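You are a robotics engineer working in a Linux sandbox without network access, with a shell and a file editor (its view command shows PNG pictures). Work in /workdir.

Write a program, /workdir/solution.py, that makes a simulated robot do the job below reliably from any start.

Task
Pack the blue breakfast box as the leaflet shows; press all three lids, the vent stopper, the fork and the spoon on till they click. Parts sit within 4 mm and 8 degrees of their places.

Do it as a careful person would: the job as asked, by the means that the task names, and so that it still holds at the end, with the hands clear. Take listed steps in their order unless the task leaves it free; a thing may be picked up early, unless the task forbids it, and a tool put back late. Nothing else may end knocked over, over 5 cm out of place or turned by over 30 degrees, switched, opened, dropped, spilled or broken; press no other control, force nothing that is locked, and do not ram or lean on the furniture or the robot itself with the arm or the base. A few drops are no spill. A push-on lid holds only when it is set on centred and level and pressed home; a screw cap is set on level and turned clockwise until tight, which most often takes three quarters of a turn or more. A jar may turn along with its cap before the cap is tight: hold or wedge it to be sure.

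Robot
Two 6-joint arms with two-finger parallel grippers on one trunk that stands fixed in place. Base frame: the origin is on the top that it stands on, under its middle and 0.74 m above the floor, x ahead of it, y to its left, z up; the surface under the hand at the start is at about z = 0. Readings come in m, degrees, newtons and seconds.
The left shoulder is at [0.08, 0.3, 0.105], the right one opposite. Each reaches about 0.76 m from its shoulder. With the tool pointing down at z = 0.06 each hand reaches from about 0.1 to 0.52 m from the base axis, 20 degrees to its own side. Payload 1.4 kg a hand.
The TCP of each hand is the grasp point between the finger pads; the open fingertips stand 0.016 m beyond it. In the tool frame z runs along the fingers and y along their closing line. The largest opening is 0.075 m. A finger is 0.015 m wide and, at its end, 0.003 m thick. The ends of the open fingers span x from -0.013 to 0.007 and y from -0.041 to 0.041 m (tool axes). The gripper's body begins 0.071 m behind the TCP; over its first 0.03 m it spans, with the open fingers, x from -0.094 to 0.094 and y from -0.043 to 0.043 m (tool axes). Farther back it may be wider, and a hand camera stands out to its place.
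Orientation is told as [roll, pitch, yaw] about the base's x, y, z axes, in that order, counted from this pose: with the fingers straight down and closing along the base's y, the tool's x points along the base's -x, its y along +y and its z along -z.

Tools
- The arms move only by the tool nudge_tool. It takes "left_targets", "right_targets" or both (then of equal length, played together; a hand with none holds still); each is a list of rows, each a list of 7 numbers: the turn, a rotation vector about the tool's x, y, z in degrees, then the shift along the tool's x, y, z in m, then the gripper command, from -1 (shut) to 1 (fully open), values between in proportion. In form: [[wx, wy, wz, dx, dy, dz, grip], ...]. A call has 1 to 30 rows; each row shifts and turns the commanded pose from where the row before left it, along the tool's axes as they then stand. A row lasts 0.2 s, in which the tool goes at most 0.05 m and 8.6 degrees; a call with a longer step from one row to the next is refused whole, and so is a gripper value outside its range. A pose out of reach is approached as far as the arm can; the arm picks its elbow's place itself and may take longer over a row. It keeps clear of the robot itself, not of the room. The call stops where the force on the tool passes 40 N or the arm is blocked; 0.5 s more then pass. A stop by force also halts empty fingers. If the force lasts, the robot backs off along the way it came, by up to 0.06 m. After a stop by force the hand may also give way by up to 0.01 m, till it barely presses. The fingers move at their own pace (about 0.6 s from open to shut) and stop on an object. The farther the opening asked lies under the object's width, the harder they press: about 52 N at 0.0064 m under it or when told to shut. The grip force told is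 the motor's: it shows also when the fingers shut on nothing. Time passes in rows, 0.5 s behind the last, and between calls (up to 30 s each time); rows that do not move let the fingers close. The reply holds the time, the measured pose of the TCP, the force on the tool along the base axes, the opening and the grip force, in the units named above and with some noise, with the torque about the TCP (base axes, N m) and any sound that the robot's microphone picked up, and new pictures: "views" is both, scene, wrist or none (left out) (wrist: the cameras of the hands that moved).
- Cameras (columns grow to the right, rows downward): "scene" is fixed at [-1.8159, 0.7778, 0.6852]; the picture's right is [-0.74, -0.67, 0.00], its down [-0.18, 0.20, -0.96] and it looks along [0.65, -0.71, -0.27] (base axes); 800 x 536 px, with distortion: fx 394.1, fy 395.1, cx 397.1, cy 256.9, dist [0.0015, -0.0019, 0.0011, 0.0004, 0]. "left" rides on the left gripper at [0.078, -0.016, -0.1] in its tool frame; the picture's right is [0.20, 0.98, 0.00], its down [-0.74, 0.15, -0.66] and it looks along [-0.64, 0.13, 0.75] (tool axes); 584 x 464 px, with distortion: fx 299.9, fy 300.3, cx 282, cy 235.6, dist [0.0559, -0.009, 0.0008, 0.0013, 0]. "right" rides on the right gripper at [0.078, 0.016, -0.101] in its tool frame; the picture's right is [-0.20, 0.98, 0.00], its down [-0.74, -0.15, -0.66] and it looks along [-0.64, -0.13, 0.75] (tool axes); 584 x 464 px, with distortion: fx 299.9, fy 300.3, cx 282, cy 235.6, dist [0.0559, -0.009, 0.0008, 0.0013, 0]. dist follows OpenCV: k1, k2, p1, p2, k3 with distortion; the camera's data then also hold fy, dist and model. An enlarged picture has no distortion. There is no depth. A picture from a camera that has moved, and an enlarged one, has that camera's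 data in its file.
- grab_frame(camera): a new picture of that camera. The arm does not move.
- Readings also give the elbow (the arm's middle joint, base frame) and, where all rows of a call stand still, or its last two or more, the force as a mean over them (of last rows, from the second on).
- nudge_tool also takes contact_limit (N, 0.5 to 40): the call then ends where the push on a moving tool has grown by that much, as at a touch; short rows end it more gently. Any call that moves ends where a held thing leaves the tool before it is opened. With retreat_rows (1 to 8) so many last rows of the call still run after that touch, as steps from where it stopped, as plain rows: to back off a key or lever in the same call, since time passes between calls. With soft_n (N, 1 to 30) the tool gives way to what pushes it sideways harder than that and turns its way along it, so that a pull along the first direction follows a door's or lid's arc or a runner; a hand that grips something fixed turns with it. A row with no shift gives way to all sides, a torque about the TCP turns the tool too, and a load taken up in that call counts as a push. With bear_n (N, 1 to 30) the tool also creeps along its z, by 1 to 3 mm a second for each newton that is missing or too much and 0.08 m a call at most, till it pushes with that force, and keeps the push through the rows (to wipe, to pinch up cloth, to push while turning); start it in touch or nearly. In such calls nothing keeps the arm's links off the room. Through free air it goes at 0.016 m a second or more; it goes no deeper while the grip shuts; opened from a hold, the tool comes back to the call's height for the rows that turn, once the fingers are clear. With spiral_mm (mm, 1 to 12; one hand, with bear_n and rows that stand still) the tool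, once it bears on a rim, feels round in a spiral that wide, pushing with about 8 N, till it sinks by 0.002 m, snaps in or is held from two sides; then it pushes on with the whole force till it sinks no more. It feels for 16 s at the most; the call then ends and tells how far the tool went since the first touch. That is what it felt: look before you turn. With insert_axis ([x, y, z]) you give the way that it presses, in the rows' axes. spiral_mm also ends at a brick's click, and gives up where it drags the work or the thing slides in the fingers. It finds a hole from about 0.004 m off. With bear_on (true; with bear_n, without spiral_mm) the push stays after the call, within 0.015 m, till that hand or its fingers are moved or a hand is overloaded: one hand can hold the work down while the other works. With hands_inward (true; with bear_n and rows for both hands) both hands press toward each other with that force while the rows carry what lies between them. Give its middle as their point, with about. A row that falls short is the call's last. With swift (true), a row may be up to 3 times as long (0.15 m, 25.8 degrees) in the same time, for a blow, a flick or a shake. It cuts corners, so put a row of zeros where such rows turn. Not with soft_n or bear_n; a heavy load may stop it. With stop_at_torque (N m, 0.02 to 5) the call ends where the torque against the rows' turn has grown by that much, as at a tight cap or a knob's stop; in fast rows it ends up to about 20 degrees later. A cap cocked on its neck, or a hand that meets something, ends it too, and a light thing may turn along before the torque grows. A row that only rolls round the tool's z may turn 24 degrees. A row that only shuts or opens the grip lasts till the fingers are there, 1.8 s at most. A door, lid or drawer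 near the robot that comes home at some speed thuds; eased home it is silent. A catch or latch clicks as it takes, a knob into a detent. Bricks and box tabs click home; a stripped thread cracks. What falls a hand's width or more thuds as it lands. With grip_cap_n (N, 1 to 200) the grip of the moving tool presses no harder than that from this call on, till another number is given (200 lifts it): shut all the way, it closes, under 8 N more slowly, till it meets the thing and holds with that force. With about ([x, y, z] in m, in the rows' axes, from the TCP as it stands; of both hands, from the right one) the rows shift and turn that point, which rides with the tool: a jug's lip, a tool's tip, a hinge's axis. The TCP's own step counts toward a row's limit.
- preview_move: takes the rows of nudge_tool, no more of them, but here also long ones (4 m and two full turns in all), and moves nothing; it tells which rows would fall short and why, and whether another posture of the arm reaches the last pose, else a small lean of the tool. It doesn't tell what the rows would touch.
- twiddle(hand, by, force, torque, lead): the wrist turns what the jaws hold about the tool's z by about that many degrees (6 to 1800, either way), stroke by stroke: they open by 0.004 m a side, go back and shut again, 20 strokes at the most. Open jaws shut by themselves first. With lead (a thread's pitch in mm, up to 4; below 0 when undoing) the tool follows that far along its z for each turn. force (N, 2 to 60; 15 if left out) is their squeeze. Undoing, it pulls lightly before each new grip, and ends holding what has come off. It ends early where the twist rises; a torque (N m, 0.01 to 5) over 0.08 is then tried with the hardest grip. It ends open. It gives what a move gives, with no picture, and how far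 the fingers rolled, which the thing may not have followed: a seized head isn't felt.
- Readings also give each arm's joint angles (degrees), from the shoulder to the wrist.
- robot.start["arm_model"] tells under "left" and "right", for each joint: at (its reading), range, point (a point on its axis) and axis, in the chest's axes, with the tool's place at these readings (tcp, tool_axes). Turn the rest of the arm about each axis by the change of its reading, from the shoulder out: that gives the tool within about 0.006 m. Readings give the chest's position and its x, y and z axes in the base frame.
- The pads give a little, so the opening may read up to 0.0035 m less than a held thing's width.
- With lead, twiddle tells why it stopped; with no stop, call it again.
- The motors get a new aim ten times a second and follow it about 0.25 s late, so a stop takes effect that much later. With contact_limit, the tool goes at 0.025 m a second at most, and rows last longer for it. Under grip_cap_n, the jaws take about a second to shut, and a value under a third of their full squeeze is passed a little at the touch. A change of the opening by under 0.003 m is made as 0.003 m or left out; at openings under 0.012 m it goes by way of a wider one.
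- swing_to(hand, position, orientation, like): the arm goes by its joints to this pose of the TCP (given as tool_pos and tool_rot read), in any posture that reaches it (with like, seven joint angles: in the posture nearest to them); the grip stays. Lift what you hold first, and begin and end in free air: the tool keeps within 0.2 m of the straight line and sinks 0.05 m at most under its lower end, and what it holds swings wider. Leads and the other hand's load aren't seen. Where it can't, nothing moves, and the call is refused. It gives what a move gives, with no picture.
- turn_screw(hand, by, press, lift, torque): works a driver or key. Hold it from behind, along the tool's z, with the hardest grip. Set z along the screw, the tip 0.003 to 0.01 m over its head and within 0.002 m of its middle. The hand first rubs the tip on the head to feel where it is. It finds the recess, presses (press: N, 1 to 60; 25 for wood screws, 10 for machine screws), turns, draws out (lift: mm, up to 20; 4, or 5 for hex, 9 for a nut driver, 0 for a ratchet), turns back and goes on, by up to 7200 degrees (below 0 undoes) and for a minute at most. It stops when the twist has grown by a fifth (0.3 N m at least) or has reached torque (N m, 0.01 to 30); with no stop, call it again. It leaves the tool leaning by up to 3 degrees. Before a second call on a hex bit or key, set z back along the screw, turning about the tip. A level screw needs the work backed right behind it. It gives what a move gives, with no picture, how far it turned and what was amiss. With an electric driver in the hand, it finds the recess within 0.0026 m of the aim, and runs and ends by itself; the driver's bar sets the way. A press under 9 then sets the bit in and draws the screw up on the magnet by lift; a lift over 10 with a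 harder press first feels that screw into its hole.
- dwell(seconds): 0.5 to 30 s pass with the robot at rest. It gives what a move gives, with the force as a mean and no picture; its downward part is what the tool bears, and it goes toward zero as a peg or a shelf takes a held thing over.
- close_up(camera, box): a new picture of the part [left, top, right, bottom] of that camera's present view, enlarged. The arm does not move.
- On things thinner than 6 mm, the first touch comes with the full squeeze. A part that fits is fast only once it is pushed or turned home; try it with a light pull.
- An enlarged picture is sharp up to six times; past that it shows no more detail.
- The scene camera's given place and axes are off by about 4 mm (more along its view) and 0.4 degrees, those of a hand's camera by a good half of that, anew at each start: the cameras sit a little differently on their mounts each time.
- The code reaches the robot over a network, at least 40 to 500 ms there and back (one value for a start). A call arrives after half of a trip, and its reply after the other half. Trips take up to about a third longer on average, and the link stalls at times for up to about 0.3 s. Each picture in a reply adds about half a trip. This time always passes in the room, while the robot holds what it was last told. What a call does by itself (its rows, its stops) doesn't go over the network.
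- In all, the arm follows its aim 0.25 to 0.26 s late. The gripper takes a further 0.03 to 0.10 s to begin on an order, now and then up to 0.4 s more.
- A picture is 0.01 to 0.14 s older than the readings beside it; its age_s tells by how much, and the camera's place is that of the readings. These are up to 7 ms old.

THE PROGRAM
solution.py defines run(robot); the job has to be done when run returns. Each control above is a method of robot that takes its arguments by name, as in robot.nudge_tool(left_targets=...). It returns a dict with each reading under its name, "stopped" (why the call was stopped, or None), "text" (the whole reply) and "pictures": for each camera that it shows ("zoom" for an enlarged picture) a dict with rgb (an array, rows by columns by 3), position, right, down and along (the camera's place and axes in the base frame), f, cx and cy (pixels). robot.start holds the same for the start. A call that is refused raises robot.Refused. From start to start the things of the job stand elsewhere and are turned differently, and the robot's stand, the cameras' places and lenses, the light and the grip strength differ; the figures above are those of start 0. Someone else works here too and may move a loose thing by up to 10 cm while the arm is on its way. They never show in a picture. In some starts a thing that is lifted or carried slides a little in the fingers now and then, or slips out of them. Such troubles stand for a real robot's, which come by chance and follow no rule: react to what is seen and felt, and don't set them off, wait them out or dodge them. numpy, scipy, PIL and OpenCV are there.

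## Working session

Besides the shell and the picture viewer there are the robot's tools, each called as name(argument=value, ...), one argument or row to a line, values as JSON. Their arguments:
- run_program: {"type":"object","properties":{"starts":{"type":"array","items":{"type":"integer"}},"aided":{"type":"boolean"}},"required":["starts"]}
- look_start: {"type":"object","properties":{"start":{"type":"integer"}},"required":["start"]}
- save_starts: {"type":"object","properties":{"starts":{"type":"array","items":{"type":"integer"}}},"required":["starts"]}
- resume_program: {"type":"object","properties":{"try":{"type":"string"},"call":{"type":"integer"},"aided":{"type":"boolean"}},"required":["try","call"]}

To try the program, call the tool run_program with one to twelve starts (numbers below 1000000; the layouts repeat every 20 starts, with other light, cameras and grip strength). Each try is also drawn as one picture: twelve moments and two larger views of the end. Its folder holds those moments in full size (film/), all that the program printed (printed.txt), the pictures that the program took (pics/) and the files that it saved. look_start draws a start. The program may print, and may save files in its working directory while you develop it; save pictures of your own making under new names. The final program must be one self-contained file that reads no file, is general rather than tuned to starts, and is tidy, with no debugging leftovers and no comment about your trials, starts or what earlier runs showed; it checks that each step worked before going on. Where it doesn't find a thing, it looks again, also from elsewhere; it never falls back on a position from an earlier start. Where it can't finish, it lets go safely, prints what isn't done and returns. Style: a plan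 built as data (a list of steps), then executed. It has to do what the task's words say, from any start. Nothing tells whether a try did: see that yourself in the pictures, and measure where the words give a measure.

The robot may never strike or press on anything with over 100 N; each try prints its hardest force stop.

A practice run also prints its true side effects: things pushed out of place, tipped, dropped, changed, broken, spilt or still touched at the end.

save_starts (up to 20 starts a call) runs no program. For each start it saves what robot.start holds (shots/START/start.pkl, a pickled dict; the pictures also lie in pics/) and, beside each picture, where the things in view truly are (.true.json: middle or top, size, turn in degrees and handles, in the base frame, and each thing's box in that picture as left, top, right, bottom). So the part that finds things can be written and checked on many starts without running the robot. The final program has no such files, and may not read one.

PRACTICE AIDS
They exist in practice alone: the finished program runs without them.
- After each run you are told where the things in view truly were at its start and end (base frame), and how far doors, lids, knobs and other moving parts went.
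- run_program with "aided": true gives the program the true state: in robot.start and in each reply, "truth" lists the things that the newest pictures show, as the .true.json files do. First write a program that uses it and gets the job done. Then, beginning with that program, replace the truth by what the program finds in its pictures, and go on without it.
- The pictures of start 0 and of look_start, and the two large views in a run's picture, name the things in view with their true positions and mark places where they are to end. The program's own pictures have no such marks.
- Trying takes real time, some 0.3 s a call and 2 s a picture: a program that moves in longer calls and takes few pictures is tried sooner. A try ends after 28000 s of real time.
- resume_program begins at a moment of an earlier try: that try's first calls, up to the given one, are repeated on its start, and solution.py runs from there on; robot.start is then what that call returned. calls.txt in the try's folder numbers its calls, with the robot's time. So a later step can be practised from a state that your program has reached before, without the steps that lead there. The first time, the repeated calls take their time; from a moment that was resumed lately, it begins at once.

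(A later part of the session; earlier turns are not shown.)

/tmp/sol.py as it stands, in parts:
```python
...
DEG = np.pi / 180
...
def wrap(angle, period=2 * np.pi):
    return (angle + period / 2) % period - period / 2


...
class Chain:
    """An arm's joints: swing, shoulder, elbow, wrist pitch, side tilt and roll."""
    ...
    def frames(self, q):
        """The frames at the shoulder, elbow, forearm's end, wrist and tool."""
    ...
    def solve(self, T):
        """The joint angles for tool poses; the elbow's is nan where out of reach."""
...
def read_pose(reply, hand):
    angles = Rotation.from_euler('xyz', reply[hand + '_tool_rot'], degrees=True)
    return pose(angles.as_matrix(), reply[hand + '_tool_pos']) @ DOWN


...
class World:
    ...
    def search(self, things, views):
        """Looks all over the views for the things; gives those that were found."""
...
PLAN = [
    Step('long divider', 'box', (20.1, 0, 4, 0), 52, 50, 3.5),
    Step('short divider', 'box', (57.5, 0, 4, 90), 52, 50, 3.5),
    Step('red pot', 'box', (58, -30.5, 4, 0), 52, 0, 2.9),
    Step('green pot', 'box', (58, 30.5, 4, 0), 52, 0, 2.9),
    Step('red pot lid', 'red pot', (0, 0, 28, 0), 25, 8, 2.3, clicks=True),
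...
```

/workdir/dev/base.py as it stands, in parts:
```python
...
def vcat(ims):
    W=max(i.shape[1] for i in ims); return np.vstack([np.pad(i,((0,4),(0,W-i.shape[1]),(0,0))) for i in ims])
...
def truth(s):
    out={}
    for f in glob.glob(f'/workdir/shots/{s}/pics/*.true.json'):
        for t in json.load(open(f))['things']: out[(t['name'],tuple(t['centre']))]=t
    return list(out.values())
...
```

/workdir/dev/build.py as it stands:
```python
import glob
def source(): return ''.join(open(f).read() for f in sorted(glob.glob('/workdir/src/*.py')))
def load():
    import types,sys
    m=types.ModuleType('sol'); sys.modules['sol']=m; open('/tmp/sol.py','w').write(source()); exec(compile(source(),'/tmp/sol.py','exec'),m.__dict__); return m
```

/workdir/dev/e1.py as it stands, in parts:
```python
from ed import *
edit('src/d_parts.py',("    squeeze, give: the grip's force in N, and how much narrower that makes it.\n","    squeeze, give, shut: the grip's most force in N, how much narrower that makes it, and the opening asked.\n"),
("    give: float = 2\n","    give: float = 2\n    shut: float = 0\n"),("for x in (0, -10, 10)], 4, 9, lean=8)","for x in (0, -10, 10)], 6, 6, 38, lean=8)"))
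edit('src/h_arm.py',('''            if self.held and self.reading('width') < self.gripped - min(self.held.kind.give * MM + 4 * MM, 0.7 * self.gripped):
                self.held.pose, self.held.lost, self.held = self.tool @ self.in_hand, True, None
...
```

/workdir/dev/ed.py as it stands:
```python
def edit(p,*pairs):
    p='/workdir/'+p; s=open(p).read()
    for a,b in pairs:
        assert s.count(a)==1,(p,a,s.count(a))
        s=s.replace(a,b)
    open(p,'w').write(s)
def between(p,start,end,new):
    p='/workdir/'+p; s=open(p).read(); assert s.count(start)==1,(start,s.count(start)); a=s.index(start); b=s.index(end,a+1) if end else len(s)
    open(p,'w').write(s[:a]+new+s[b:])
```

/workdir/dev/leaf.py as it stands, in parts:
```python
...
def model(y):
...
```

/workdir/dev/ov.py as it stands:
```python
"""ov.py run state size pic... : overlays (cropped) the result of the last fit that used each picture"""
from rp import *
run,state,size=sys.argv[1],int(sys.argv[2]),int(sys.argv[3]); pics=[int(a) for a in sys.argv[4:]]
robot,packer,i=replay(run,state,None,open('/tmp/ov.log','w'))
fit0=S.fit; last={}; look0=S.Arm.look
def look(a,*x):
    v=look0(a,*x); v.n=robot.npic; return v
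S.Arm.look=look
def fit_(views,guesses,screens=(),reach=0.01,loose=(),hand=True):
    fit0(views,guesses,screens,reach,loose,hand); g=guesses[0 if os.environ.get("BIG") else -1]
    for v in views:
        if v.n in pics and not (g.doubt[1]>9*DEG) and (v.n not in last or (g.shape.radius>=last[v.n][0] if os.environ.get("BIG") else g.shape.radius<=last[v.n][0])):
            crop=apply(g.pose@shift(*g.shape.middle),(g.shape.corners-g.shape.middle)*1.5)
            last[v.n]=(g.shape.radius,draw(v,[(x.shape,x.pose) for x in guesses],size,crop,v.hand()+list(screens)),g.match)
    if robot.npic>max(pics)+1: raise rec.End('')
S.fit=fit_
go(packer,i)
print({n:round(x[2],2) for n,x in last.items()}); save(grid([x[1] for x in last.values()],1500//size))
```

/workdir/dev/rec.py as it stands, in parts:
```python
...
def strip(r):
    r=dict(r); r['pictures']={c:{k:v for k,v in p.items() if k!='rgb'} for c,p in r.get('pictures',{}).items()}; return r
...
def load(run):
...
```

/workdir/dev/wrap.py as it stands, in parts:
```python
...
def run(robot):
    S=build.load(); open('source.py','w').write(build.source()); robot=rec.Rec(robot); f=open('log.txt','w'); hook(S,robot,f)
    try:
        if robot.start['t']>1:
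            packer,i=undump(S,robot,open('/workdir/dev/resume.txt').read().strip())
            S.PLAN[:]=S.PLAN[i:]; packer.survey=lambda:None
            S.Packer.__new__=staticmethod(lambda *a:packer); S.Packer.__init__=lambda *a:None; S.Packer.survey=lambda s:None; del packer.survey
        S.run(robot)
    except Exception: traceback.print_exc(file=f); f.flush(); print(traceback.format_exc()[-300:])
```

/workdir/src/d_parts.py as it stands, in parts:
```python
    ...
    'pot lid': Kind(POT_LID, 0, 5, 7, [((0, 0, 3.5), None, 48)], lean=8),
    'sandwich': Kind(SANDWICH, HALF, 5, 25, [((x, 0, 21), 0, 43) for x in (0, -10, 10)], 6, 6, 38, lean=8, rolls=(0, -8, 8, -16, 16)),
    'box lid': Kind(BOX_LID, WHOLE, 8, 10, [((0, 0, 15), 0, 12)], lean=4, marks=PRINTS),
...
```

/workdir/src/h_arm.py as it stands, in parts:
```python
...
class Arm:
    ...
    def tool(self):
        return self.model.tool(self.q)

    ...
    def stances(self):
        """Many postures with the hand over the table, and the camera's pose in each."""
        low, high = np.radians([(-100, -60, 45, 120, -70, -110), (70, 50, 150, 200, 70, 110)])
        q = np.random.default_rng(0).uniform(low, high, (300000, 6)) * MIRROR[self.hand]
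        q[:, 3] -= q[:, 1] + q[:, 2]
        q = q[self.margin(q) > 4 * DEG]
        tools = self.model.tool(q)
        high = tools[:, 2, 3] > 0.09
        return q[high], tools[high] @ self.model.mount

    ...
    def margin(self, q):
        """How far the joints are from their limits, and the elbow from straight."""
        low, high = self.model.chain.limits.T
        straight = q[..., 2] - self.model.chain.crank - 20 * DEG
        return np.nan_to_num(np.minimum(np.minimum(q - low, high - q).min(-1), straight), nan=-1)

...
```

View /workdir/v/a.png

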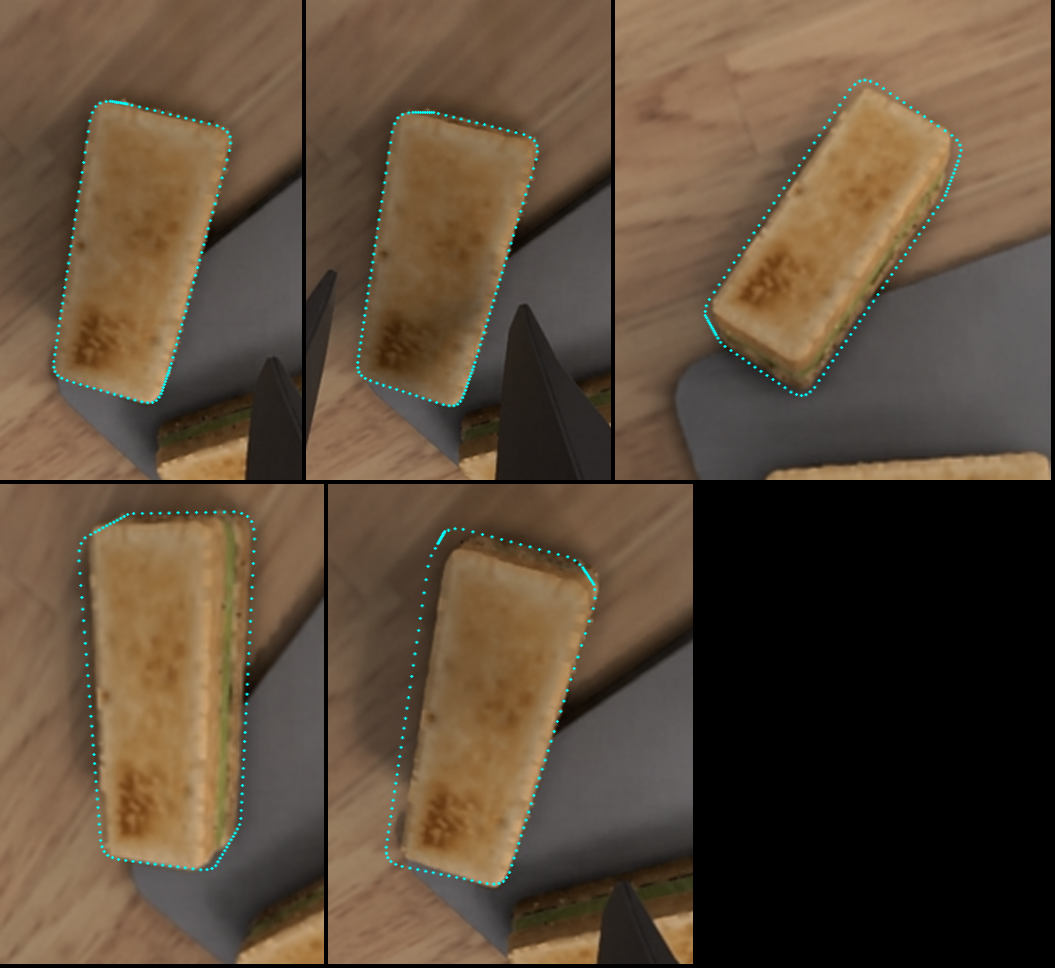

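```bash
cd /workdir; for s in 7 8 10 11 12 13; do ./lg 018_start$s | grep -A1 'grip=6' | grep -v '^--' | sed -E 's/.*\] (F.*)/\1/' | tr '\n' '|' ; echo; done; ./py - <<'EOF'
from base import *
st,calls=rec.load('/workdir/runs/018_start9'); ch=Chain(st,'right')
for n in (235,237,238):
    r=calls[n][2]
    if 'right_joint angles' in r: print(n,r['right_joint angles'],np.degrees(ch.solve(read_pose(r,'right'))).round(1),ch.frames(ch.solve(read_pose(r,'right')))[3][:3,3])
st,calls=rec.load('/workdir/runs/018_start6')
for n in (221,222,223): print(calls[n][2]['text'][:700])
EOF
```

```text
F [1 0 -0] w38.8 g4 |F [-1 -0 0] w38.8 g4 |F [-0 0 -1] w38.8 g4 |F [-0 0 -0] w36.5 g6 row 1 (left hand): the held thing left the tool; the commanded pose is |F [-0 0 -0] w36.5 g7 |F [-2 -0 -4] w36.5 g7 |
F [-4 0 -1] w36.7 g4 row 1 (left hand): the held thing left the tool; the commanded pose is |F [-3 1 -0] w36.7 g4 |F [-6 1 -4] w36.7 g4 |F [-0 -2 -1] w37.4 g3 row 1 (right hand): the held thing left the tool; the commanded pose i |F [-2 -2 -0] w37.4 g4 |F [-1 -1 -1] w37.4 g4 |F [0 -0 0] w38.6 g2 |F [0 1 1] w36.5 g5 row 1 (left hand): the held thing left the tool; the commanded pose is |F [-0 0 -1] w36.5 g4 |
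F [-1 -0 0] w38.3 g3 |F [-1 1 0] w38.4 g3 |F [-3 0 -2] w38.3 g3 |F [-0 -0 1] w38.4 g15 |F [-1 -0 -0] w36.7 g5 row 1 (left hand): the held thing left the tool; the commanded pose is |F [-0 0 -2] w36.7 g4 |
F [1 -0 1] w38.4 g2 |F [0 -0 0] w38.4 g2 |F [-7 2 -2] w38.4 g2 |F [3 3 3] w38.8 g8 |F [4 2 1] w36.8 g5 row 1 (right hand): the held thing left the tool; the commanded pose i |F [-1 -0 -2] w36.8 g4 |F [-0 0 1] w39.6 g2 |F [-0 -0 -1] w37.6 g3 row 1 (left hand): the held thing left the tool; the commanded pose is |F [-2 0 -3] w37.6 g3 |
F [2 2 1] w38.4 g2 |F [2 2 1] w38.5 g2 |F [-1 0 -2] w38.5 g2 |F [0 -0 -1] w37.6 g3 row 1 (left hand): the held thing left the tool; the commanded pose is |F [1 1 1] w37.6 g3 |F [-5 -1 -3] w37.6 g3 |F [1 -1 1] w36.7 g4 row 1 (left hand): the held thing left the tool; the commanded pose is |F [1 0 -0] w36.7 g4 |F [0 0 -2] w36.7 g4 |
F [1 1 1] w38.6 g3 |F [2 1 0] w38.6 g3 |F [-5 -3 -2] w38.6 g4 |F [1 0 0] w39.3 g3 |F [-0 0 1] w37.4 g5 row 1 (left hand): the held thing left the tool; the commanded pose is |F [-1 -0 -2] w37.4 g5 |
235 [69.9, -43.1, 0.0, 95.2, 82.0, 88.7, 77.2] [ 69.7 -43.   95.2  82.   -1.4  77.1] [ 0.08 -0.25  0.44]
237 [88.8, -57.4, 0.0, 105.4, 83.4, 102.3, -71.6] [-88.6 -38.9 107.4 159.8 -14.3 110.2] [ 0.06 -0.3   0.41]
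238 [85.3, -59.4, 0.0, 106.8, 82.9, 99.9, -95.6] [-95.1 -38.4 109.2 158.9  -9.7  84.2] [ 0.06 -0.31  0.4 ]
t: 386.1
left_tool_pos: [0.4638, 0.5491, 0.0413]
left_tool_rot: [-3.4, 3.8, 126.1]
left_ft_force: [-5.4, -4.7, -0.6]
left_torque: [0.01, 0.05, -0.02]
left_width: 0.0559
left_gripper_force: 0.1
left_joint angles: [-38.3, 45.2, 0.0, 61.4, 70.1, 86.1, 87.9]
left_elbow: [0.2229, 0.429, 0.2911]
right_tool_pos: [0.1707, -0.5305, 0.2166]
right_tool_rot: [0.1, -13.8, -64.7]
right_ft_force: [-0.1, 0.1, -0.6]
right_torque: [0.03, 0.0, 0.03]
right_width: 0.0749
right_gripper_force: 0.1
right_joint angles: [-64.4, -3.0, 0.0, 85.4, 83.8, 90.0, 0.2]
right_elbow: [0.0628, -0.3061, 0.3689]
left joints allow a turn about the tool's z of: [210.0, -20.0]
chest position: [0.0001, 0.0002, 0.1051]
chest axes: [[1
t: 387.9
left_tool_pos: [0.4646, 0.5493, 0.0412]
left_tool_rot: [-3.6, 3.7, 126.1]
left_ft_force: [-0.2, 0.4, 0.3]
left_mean force: [-0.05, 0.09, 0.56]
left_torque: [-0.03, 0.07, -0.04]
left_width: 0.0391
left_gripper_force: 3.3
left_joint angles: [-38.3, 45.2, 0.0, 61.6, 69.8, 86.2, 88.1]
left_elbow: [0.2228, 0.4278, 0.2908]
right_tool_pos: [0.1707, -0.5305, 0.2166]
right_tool_rot: [0.1, -13.8, -64.7]
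right_ft_force: [0.6, 1.3, -0.5]
right_mean force: [-0.01, 0.08, -0.14]
right_torque: [0.01, -0.01, 0.06]
right_width: 0.0749
right_gripper_force: 0.0
right_joint angles: [-64.4, -3.0, 0.0, 85.4, 83.8, 90.0, 0.2]
right_elbow: [0.0628, -0.3061, 0.3689]
left joints allow a turn about the tool's 
t: 389.1
left_tool_pos: [0.4658, 0.5495, 0.0427]
left_tool_rot: [-4.2, 3.8, 126.1]
left_ft_force: [-1.0, 0.5, -0.1]
left_mean force: [1.65, 1.18, 2.37]
left_torque: [-0.01, 0.07, 0.01]
left_width: 0.0376
left_gripper_force: 1.3
left_joint angles: [-38.2, 44.8, 0.0, 62.0, 69.1, 86.1, 88.1]
left_elbow: [0.2219, 0.427, 0.2929]
right_tool_pos: [0.1709, -0.5304, 0.2166]
right_tool_rot: [0.1, -13.8, -64.6]
right_ft_force: [0.5, -0.4, 0.1]
right_mean force: [0.24, 0.24, 0.19]
right_torque: [0.02, 0.02, -0.01]
right_width: 0.0749
right_gripper_force: 0.1
right_joint angles: [-64.4, -3.0, 0.0, 85.4, 83.8, 90.0, 0.2]
right_elbow: [0.0628, -0.3061, 0.3689]
left joints allow a turn about the tool's z of
```

```bash
cd /workdir; ./py - <<'EOF'
from ed import *
edit('src/h_arm.py',("""        q = q[self.margin(q) > 4 * DEG]
        tools = self.model.tool(q)
""","""        wrists = self.model.chain.frames(q)[3][:, :3, 3] - self.model.chain.base
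        q = q[(self.margin(q) > 4 * DEG) & (wrists[:, 0] * np.cos(q[:, 0]) + wrists[:, 1] * np.sin(q[:, 0]) > 0.08)]
        tools = self.model.tool(q)
"""))
edit('src/d_parts.py',("6, 6, 38, lean=8","3.5, 6, 37, lean=8"))
EOF
./lg 016_start1 121 130; ./lg 016_start3 117 130; ./py ov.py 016_start1 121 330 44 45 46; cp v/a.png v/b.png;  ./py ov.py 016_start3 117 330 44 45 46; ./py -c "
import cv2,numpy as np
from base import *
cv2.imwrite('/workdir/v/a.png',vcat([cv2.imread('/workdir/v/b.png'),cv2.imread('/workdir/v/a.png')]))"; echo /workdir/runs/018_start6/state_216.pkl > dev/resume.txt; ./py - <<'EOF'
from ed import *
edit('dev/wrap.py',("S.PLAN[:]=S.PLAN[i:];","S.PLAN[:]=S.PLAN[i:i+int(os.environ.get('NSTEP',open('/workdir/dev/nstep.txt').read()))];"))
EOF
echo 2 > dev/nstep.txt
```

```text
#121/43 sight box [0 0 -0.5 -0.7 -0.6 -0.1] m1.00 s320
#121/43 sight red pot [0 0 0 -0.8 0.2 0] m1.00 s98
#121/43 seated [0 0 0 0.3 -0.8 0] est(58.5 -31.2 21.9 0) true(58.4 -32.1 22 0 t0)
#121/43 STEP green pot
#121/43 carry green pot left 12.3 True 45
 .122 l n15 [208.1 136.6 94 ] F [0 -3 3] w74.9 g0 
#123/44 sight green pot [0.5 -2.8 0.2 11.6 1.5 0.1] m0.24 s158
#123/44 setback the green pot is not where it was
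#123/44 find green pot
 .124 l n9 [216.4 134.9 179.6] F [-2 0 -2] w74.9 g0 
 .126 l n12 [256.8 212.1 168.6] F [0 -0 1] w74.9 g0 
#127/46 found [246.6 146.4 26.8] 97.9
#127/46 carry green pot left inf False 97.9
#117/43 sight box [-0.1 0 -0.2 -0.3 1.2 -0.6] m1.00 s485
#117/43 sight red pot [0 0 0 0 0.1 0.1] m1.00 s133
#117/43 seated [0 0 0 0.7 -0.4 0.1] est(58 -29.7 22 0) true(58.4 -30.2 22 0 t0)
#117/43 STEP green pot
#117/43 carry green pot left 3.44 False 20.2
 .118 l n14 [378.7 464.1 99.3] F [5 1 1] w75.1 g0 
#119/44 sight green pot [3.9 1.9 0.7 -0.8 0.2 -0.1] m0.21 s159
#119/44 setback the green pot is not where it was
#119/44 find green pot
 .120 l n6 [344.1 431.3 153.6] F [3 1 2] w75.1 g0 
 .122 l n7 [300.5 464.2 149.7] F [-0 -4 -2] w75.1 g0 
#123/46 found [380.3 477.4 10.1] 79.2
#123/46 carry green pot left inf False 79.2
end 
{44: np.float64(0.24), 46: np.float64(0.44), 45: np.float64(0.44)}
end 
{44: np.float64(0.21), 45: np.float64(0.37), 46: np.float64(0.37)}
```

View /workdir/v/a.png

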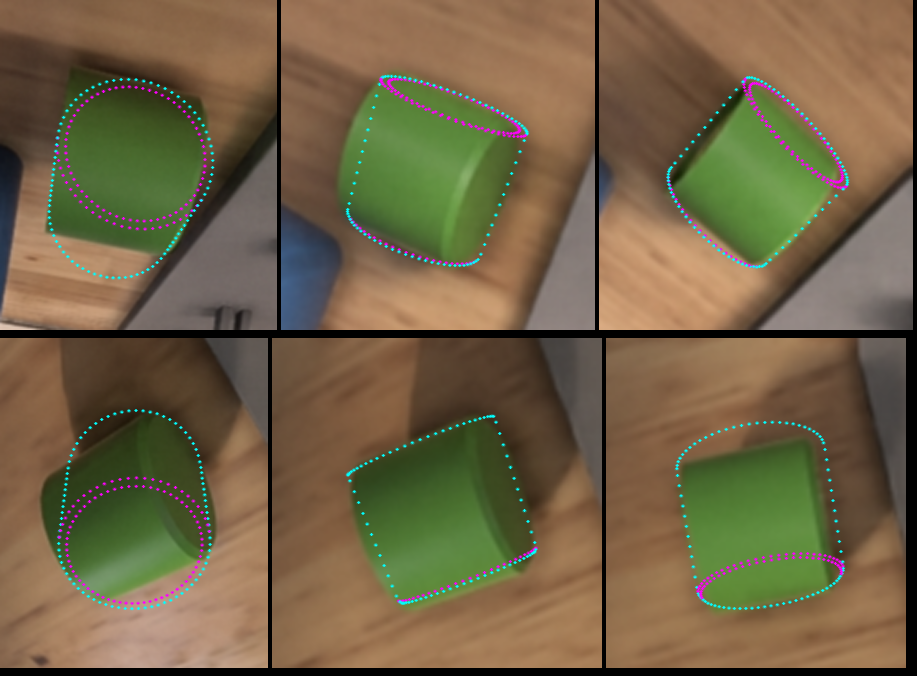

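resume_program(
  try="018_start6",
  call=216,
  aided=true,
)

```text
start 6: the program ran to its end; ended at 462 s after 62 calls; force stops 0; side effects: none; picture: runs/019_start6/film.png
truly, at the start (base frame, m): blue breakfast box middle [0.286, 0.203, 0.028], turned -90.0 degrees; long divider middle [0.354, 0.378, 0.033], turned -90.0 degrees; short divider middle [0.209, 0.38, 0.033], turned 0.0 degrees; green dip pot middle [0.101, 0.532, 0.018], turned 6.0 degrees; red dip pot middle [0.184, 0.545, 0.028], turned -90.0 degrees; toasted sandwich middle [0.461, 0.559, 0.023], turned 127.0 degrees; toasted sandwich middle [0.358, 0.567, 0.026], turned -105.0 degrees; green pot lid middle [0.264, 0.46, 0.015], turned -90.0 degrees; red pot lid middle [0.397, 0.431, 0.015], turned -2.0 degrees; box lid middle [0.391, -0.117, 0.026], turned 167.0 degrees; orange fork middle [0.172, -0.039, 0.023], turned -93.0 degrees; orange spoon middle [0.231, -0.042, 0.023], turned -93.0 degrees; napkin middle [0.276, -0.37, 0.024], its own corners [[0.283, -0.385, 0.001], [0.339, -0.451, 0.005], [0.352, -0.379, 0.031], [0.157, -0.283, 0.003]], 23% lying open; grey packing board middle [0.294, 0.485, 0.013], turned -90.0 degrees; black packing board middle [0.279, -0.091, 0.009], turned -93.0 degrees
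truly, at the end (base frame, m): blue breakfast box middle [0.286, 0.204, 0.028], turned -90.0 degrees; long divider middle [0.286, 0.182, 0.027], turned -89.0 degrees; short divider middle [0.286, 0.147, 0.027], turned -90.0 degrees; green dip pot middle [0.317, 0.146, 0.022], turned 23.0 degrees; red dip pot middle [0.255, 0.146, 0.022], turned 117.0 degrees; toasted sandwich middle [0.53, 0.588, 0.016], turned 115.0 degrees; toasted sandwich middle [0.358, 0.567, 0.026], turned -105.0 degrees; green pot lid middle [0.317, 0.146, 0.037], turned -30.0 degrees; red pot lid middle [0.255, 0.146, 0.037], turned -107.0 degrees; box lid middle [0.391, -0.117, 0.026], turned 167.0 degrees; orange fork middle [0.172, -0.039, 0.023], turned -93.0 degrees; orange spoon middle [0.231, -0.042, 0.023], turned -93.0 degrees; napkin middle [0.276, -0.37, 0.024], its own corners [[0.283, -0.385, 0.001], [0.339, -0.451, 0.005], [0.352, -0.379, 0.031], [0.157, -0.283, 0.003]], 23% lying open; grey packing board middle [0.294, 0.485, 0.013], turned -90.0 degrees; leaflet middle [0.558, 0.196, 0.133], turned -90.0 degrees
not done: first sandwich
```

```bash
cd /workdir; ./lg 019_start6 0 30 190; ./lg 019_start6 31 | grep -E 'carry|setback|found'
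```

```text
#0/0 STEP first sandwich
#0/0 carry first sandwich left 9.72 True 7.33
 .1 l n13 [461.7 548.2 101.7] F [-5 -4 -2] w74.9 g0 
#2/1 sight first sandwich [1.4 -1.5 -0.2 0.4 -0.3 0.2] m0.62 s281
 .3 l n4 [465.4 549.3 67.9] F [4 3 2] w55.9 g0 
#4/2 sight first sandwich [0.1 0.9 0.1 0.6 0.3 0.1] m0.61 s280
 .5 l n1 cont=15 [465.7 548.1 64.7] F [0 1 0] w55.9 g0 
 .6 l n5 cont=15 [464.5 548.6 42.3] F [1 1 1] w55.9 g0 
#6/2 down 0.171 [-0.1 0 0 -0.3 0.3 -0.2]
 .7 l n1 grip=3.5 [465 548.9 41.3] F [0 -1 -0] w40.7 g5 
 .8 l n1 grip=3.5 [465 548.9 41.4] F [-0 0 -0] w39.9 g3 
#9/2 setback the hand is empty
#9/2 find first sandwich
 .10 l n12 [380 589.3 155.2] F [-3 -4 -2] w74.9 g0 
 .12 l n9 [431 520.8 194.3] F [2 2 1] w74.9 g0 
#13/4 found [482.3 562.6 8.8] 9.16
#13/4 carry first sandwich left 8.64 True 10.4
 .14 l n5 [466.8 554.4 103.7] F [-8 -4 -4] w74.9 g0 
#15/5 sight first sandwich [-0.9 -0.4 0.1 0.5 0.1 -0.6] m0.60 s279
 .16 l n5 [468.4 554.7 68.1] F [4 2 1] w57 g0 
#17/6 sight first sandwich [0.5 -0.9 -0.2 0.3 0.6 -0.1] m0.58 s260
 .18 l n2 cont=15 [468.3 555.4 61 ] F [2 3 0] w57 g0 
 .19 l n4 cont=15 [468.9 555.3 44.1] F [-0 -1 2] w57 g0 
#19/6 down 2.45 [0.2 -0.1 -0.1 0 -1.2 -2.3]
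 .20 l n1 grip=3.5 [469.1 555.1 43.4] F [-0 -0 1] w35.7 g0 
 .21 l n1 grip=3.5 [469.2 555.2 43.5] F [-0 1 0] w35.7 g0 
 .22 l n1 [469.3 554.7 42.5] F [2 2 1] w48.6 g0 
 .23 l n6 [468.9 554.9 102.9] F [-4 -2 -2] w48.6 g0 
#23/6 setback the first sandwich is not in the hand
#23/6 find first sandwich
 .24 l n9 [382.2 590.5 155.2] F [2 6 1] w74.5 g0 
 .26 l n5 [427.5 541.2 183.8] F [-2 -4 -1] w74.5 g0 
#27/8 found [487.1 564.8 9.2] 8.31
#27/8 carry first sandwich left 8.68 True 10.5
 .28 l n5 [471.7 555.7 104 ] F [-8 -6 -4] w74.5 g0 
#29/9 sight first sandwich [-0.1 -0.3 0 1.7 -1.8 -1.2] m0.56 s281
 .30 l n5 [474.8 556.1 68.1] F [-2 -0 -1] w55.9 g0 
#37/10 setback the first sandwich is not in the hand
#41/12 found [494.5 567 0.2] 0.00584
#41/12 carry first sandwich left 7.1 False 8
#50/14 setback the hand is empty
#54/16 found [495.6 571.4 6.5] 7.4
#54/16 carry first sandwich left 9.6 True 10.8
#58/17 setback the first sandwich is not where it was
#62/19 found [549.8 584.1 0.2] 0.00316
#62/19 carry first sandwich left inf False 0.00316
```

```bash
cd /workdir; ./py - <<'EOF'
from base import *
for s in range(20): print(s,[(t['name'][:9],t['tilt'],round(t['centre'][2]*1000)) for t in truth(s) if t.get('tilt',0)>2],end='; ')
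print()
import re
rows=[]
for run in sorted(glob.glob('/workdir/runs/01[68]*')):
    step=None; at=None
    for l in open(run+'/log.txt'):
        if 'STEP' in l: step=l.split('STEP')[1].strip(); ats=[]
        m=re.search(r'(at|seated).*est\((.*?)\) true\((.*?) t',l)
        if m and 'sandwich' in step:
            e,t=np.array(m[2].split(),float),np.array(m[3].split(),float)
            if m[1]=='at': ats.append((e-t)[:3].round(1).tolist())
            else: print(run[-10:],step[:3],'at err',ats,'seated err',(e-t)[:2].round(1),'true off',(t[:2]-[-37.5,27*np.sign(t[1])]).round(1)); ats=[]
EOF
```

```text
0 [('toasted s', 12, 24)]; 1 [('green dip', 90, 21), ('toasted s', 10, 21)]; 2 []; 3 [('green dip', 90, 21), ('red pot l', 16, 12)]; 4 []; 5 [('toasted s', 9, 23)]; 6 [('toasted s', 10, 23)]; 7 []; 8 [('green dip', 25, 24), ('toasted s', 17, 25), ('red pot l', 15, 11)]; 9 [('green dip', 23, 24)]; 10 [('green dip', 18, 23), ('red pot l', 14, 11)]; 11 []; 12 [('toasted s', 12, 25)]; 13 []; 14 [('toasted s', 13, 24), ('toasted s', 11, 24)]; 15 [('green dip', 18, 23), ('red pot l', 23, 14)]; 16 [('green dip', 17, 23), ('red pot l', 20, 13)]; 17 [('green dip', 18, 23), ('toasted s', 8, 23)]; 18 []; 19 [('red pot l', 18, 13)]; 
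016_start2 fir at err [[2.1, -0.3, -4.0], [1.1, 0.4, -3.9], [0.6, 0.2, -3.2]] seated err [0.3 1. ] true off [-1.  -0.6]
016_start2 sec at err [[0.6, 0.6, 1.4], [1.2, 0.0, 1.7], [1.6, 1.0, 1.0]] seated err [ 0.8 -0.1] true off [-0.8  0.9]
016_start4 fir at err [[-0.2, 1.3, 0.5], [-1.2, 1.3, 1.6], [-1.4, 1.2, 0.8]] seated err [0.3 0.5] true off [ 1.3 -0.2]
016_start4 sec at err [[0.0, 1.5, 0.7], [-0.8, 1.2, 0.9], [-0.7, 0.9, 0.1]] seated err [ 0.4 -0.1] true off [ 0.6 -1.3]
016_start5 fir at err [[0.0, -1.5, 0.5], [-2.1, -0.9, -0.4], [-1.5, -0.7, 0.2]] seated err [0.1 1.1] true off [2.1 1.1]
016_start5 fir at err [] seated err [0.6 0.7] true off [-0.7 -0.3]
016_start5 sec at err [[0.8, 3.6, 0.9], [0.7, 4.0, 0.2], [0.4, 3.5, 0.5]] seated err [0.4 1.4] true off [-0.6 -3.7]
18_start10 fir at err [[-0.1, 2.2, -7.0], [-1.0, 2.3, -7.2], [-0.9, 2.1, -6.3]] seated err [-0.5  1.3] true off [ 1.  -1.6]
18_start10 sec at err [[0.2, 2.9, 0.0], [-0.4, 3.2, 0.2], [0.6, 3.0, 0.3]] seated err [0.1 0.2] true off [ 0.1 -2.6]
18_start11 fir at err [[0.2, -2.3, -0.2], [-0.3, -1.7, 0.7], [-0.2, -2.0, 0.2]] seated err [0.5 0.1] true off [-0.5  2.5]
18_start11 fir at err [] seated err [ 0.  -0.1] true off [0.8 0.6]
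18_start11 sec at err [[-0.2, 2.1, 0.1], [-0.1, 2.6, 1.2], [0.1, 2.9, 0.8]] seated err [0.3 0.9] true off [-0.2 -3. ]
18_start12 fir at err [[1.1, 1.2, 1.3], [0.6, 2.2, 0.9], [0.1, 1.6, 0.6]] seated err [1.2 0. ] true off [-1.  0.]
18_start12 sec at err [[2.9, 1.3, -7.5], [1.0, 1.2, -7.2], [1.0, 1.4, -7.5]] seated err [ 0.3 -0.8] true off [-2.2 -0.9]
18_start12 sec at err [] seated err [ 0.6 -1.1] true off [-1.1  1.1]
18_start13 fir at err [[-1.4, -1.5, -0.5], [0.8, -2.0, 0.4], [0.8, -1.9, 0.5]] seated err [1.2 0.1] true off [-0.5  1. ]
18_start13 sec at err [[1.6, -2.2, 1.2], [0.2, -1.8, 1.7], [-0.4, -1.8, 1.0]] seated err [-0.5  0. ] true off [0.  0.3]
018_start7 fir at err [[0.9, -0.4, -4.2], [-0.8, 0.1, -4.9], [-0.5, -0.6, -4.0]] seated err [0.1 0.1] true off [1.  0.4]
018_start7 sec at err [[0.4, -0.9, 1.3], [0.4, -0.6, 1.7], [0.6, -0.3, 1.3]] seated err [0.5 0.3] true off [-1.5 -0.3]
018_start8 fir at err [[0.0, -2.8, 0.3], [0.8, -2.4, 0.9], [0.7, -3.2, 0.8]] seated err [ 0.5 -0.3] true off [-1.   4.3]
018_start8 fir at err [] seated err [-0.1  0.9] true off [0.3 0.3]
018_start8 sec at err [[0.1, -3.3, 0.6], [-0.1, -3.3, 0.3], [0.4, -2.4, 0.2]] seated err [-0.3 -0.2] true off [-0.1  0.8]
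```

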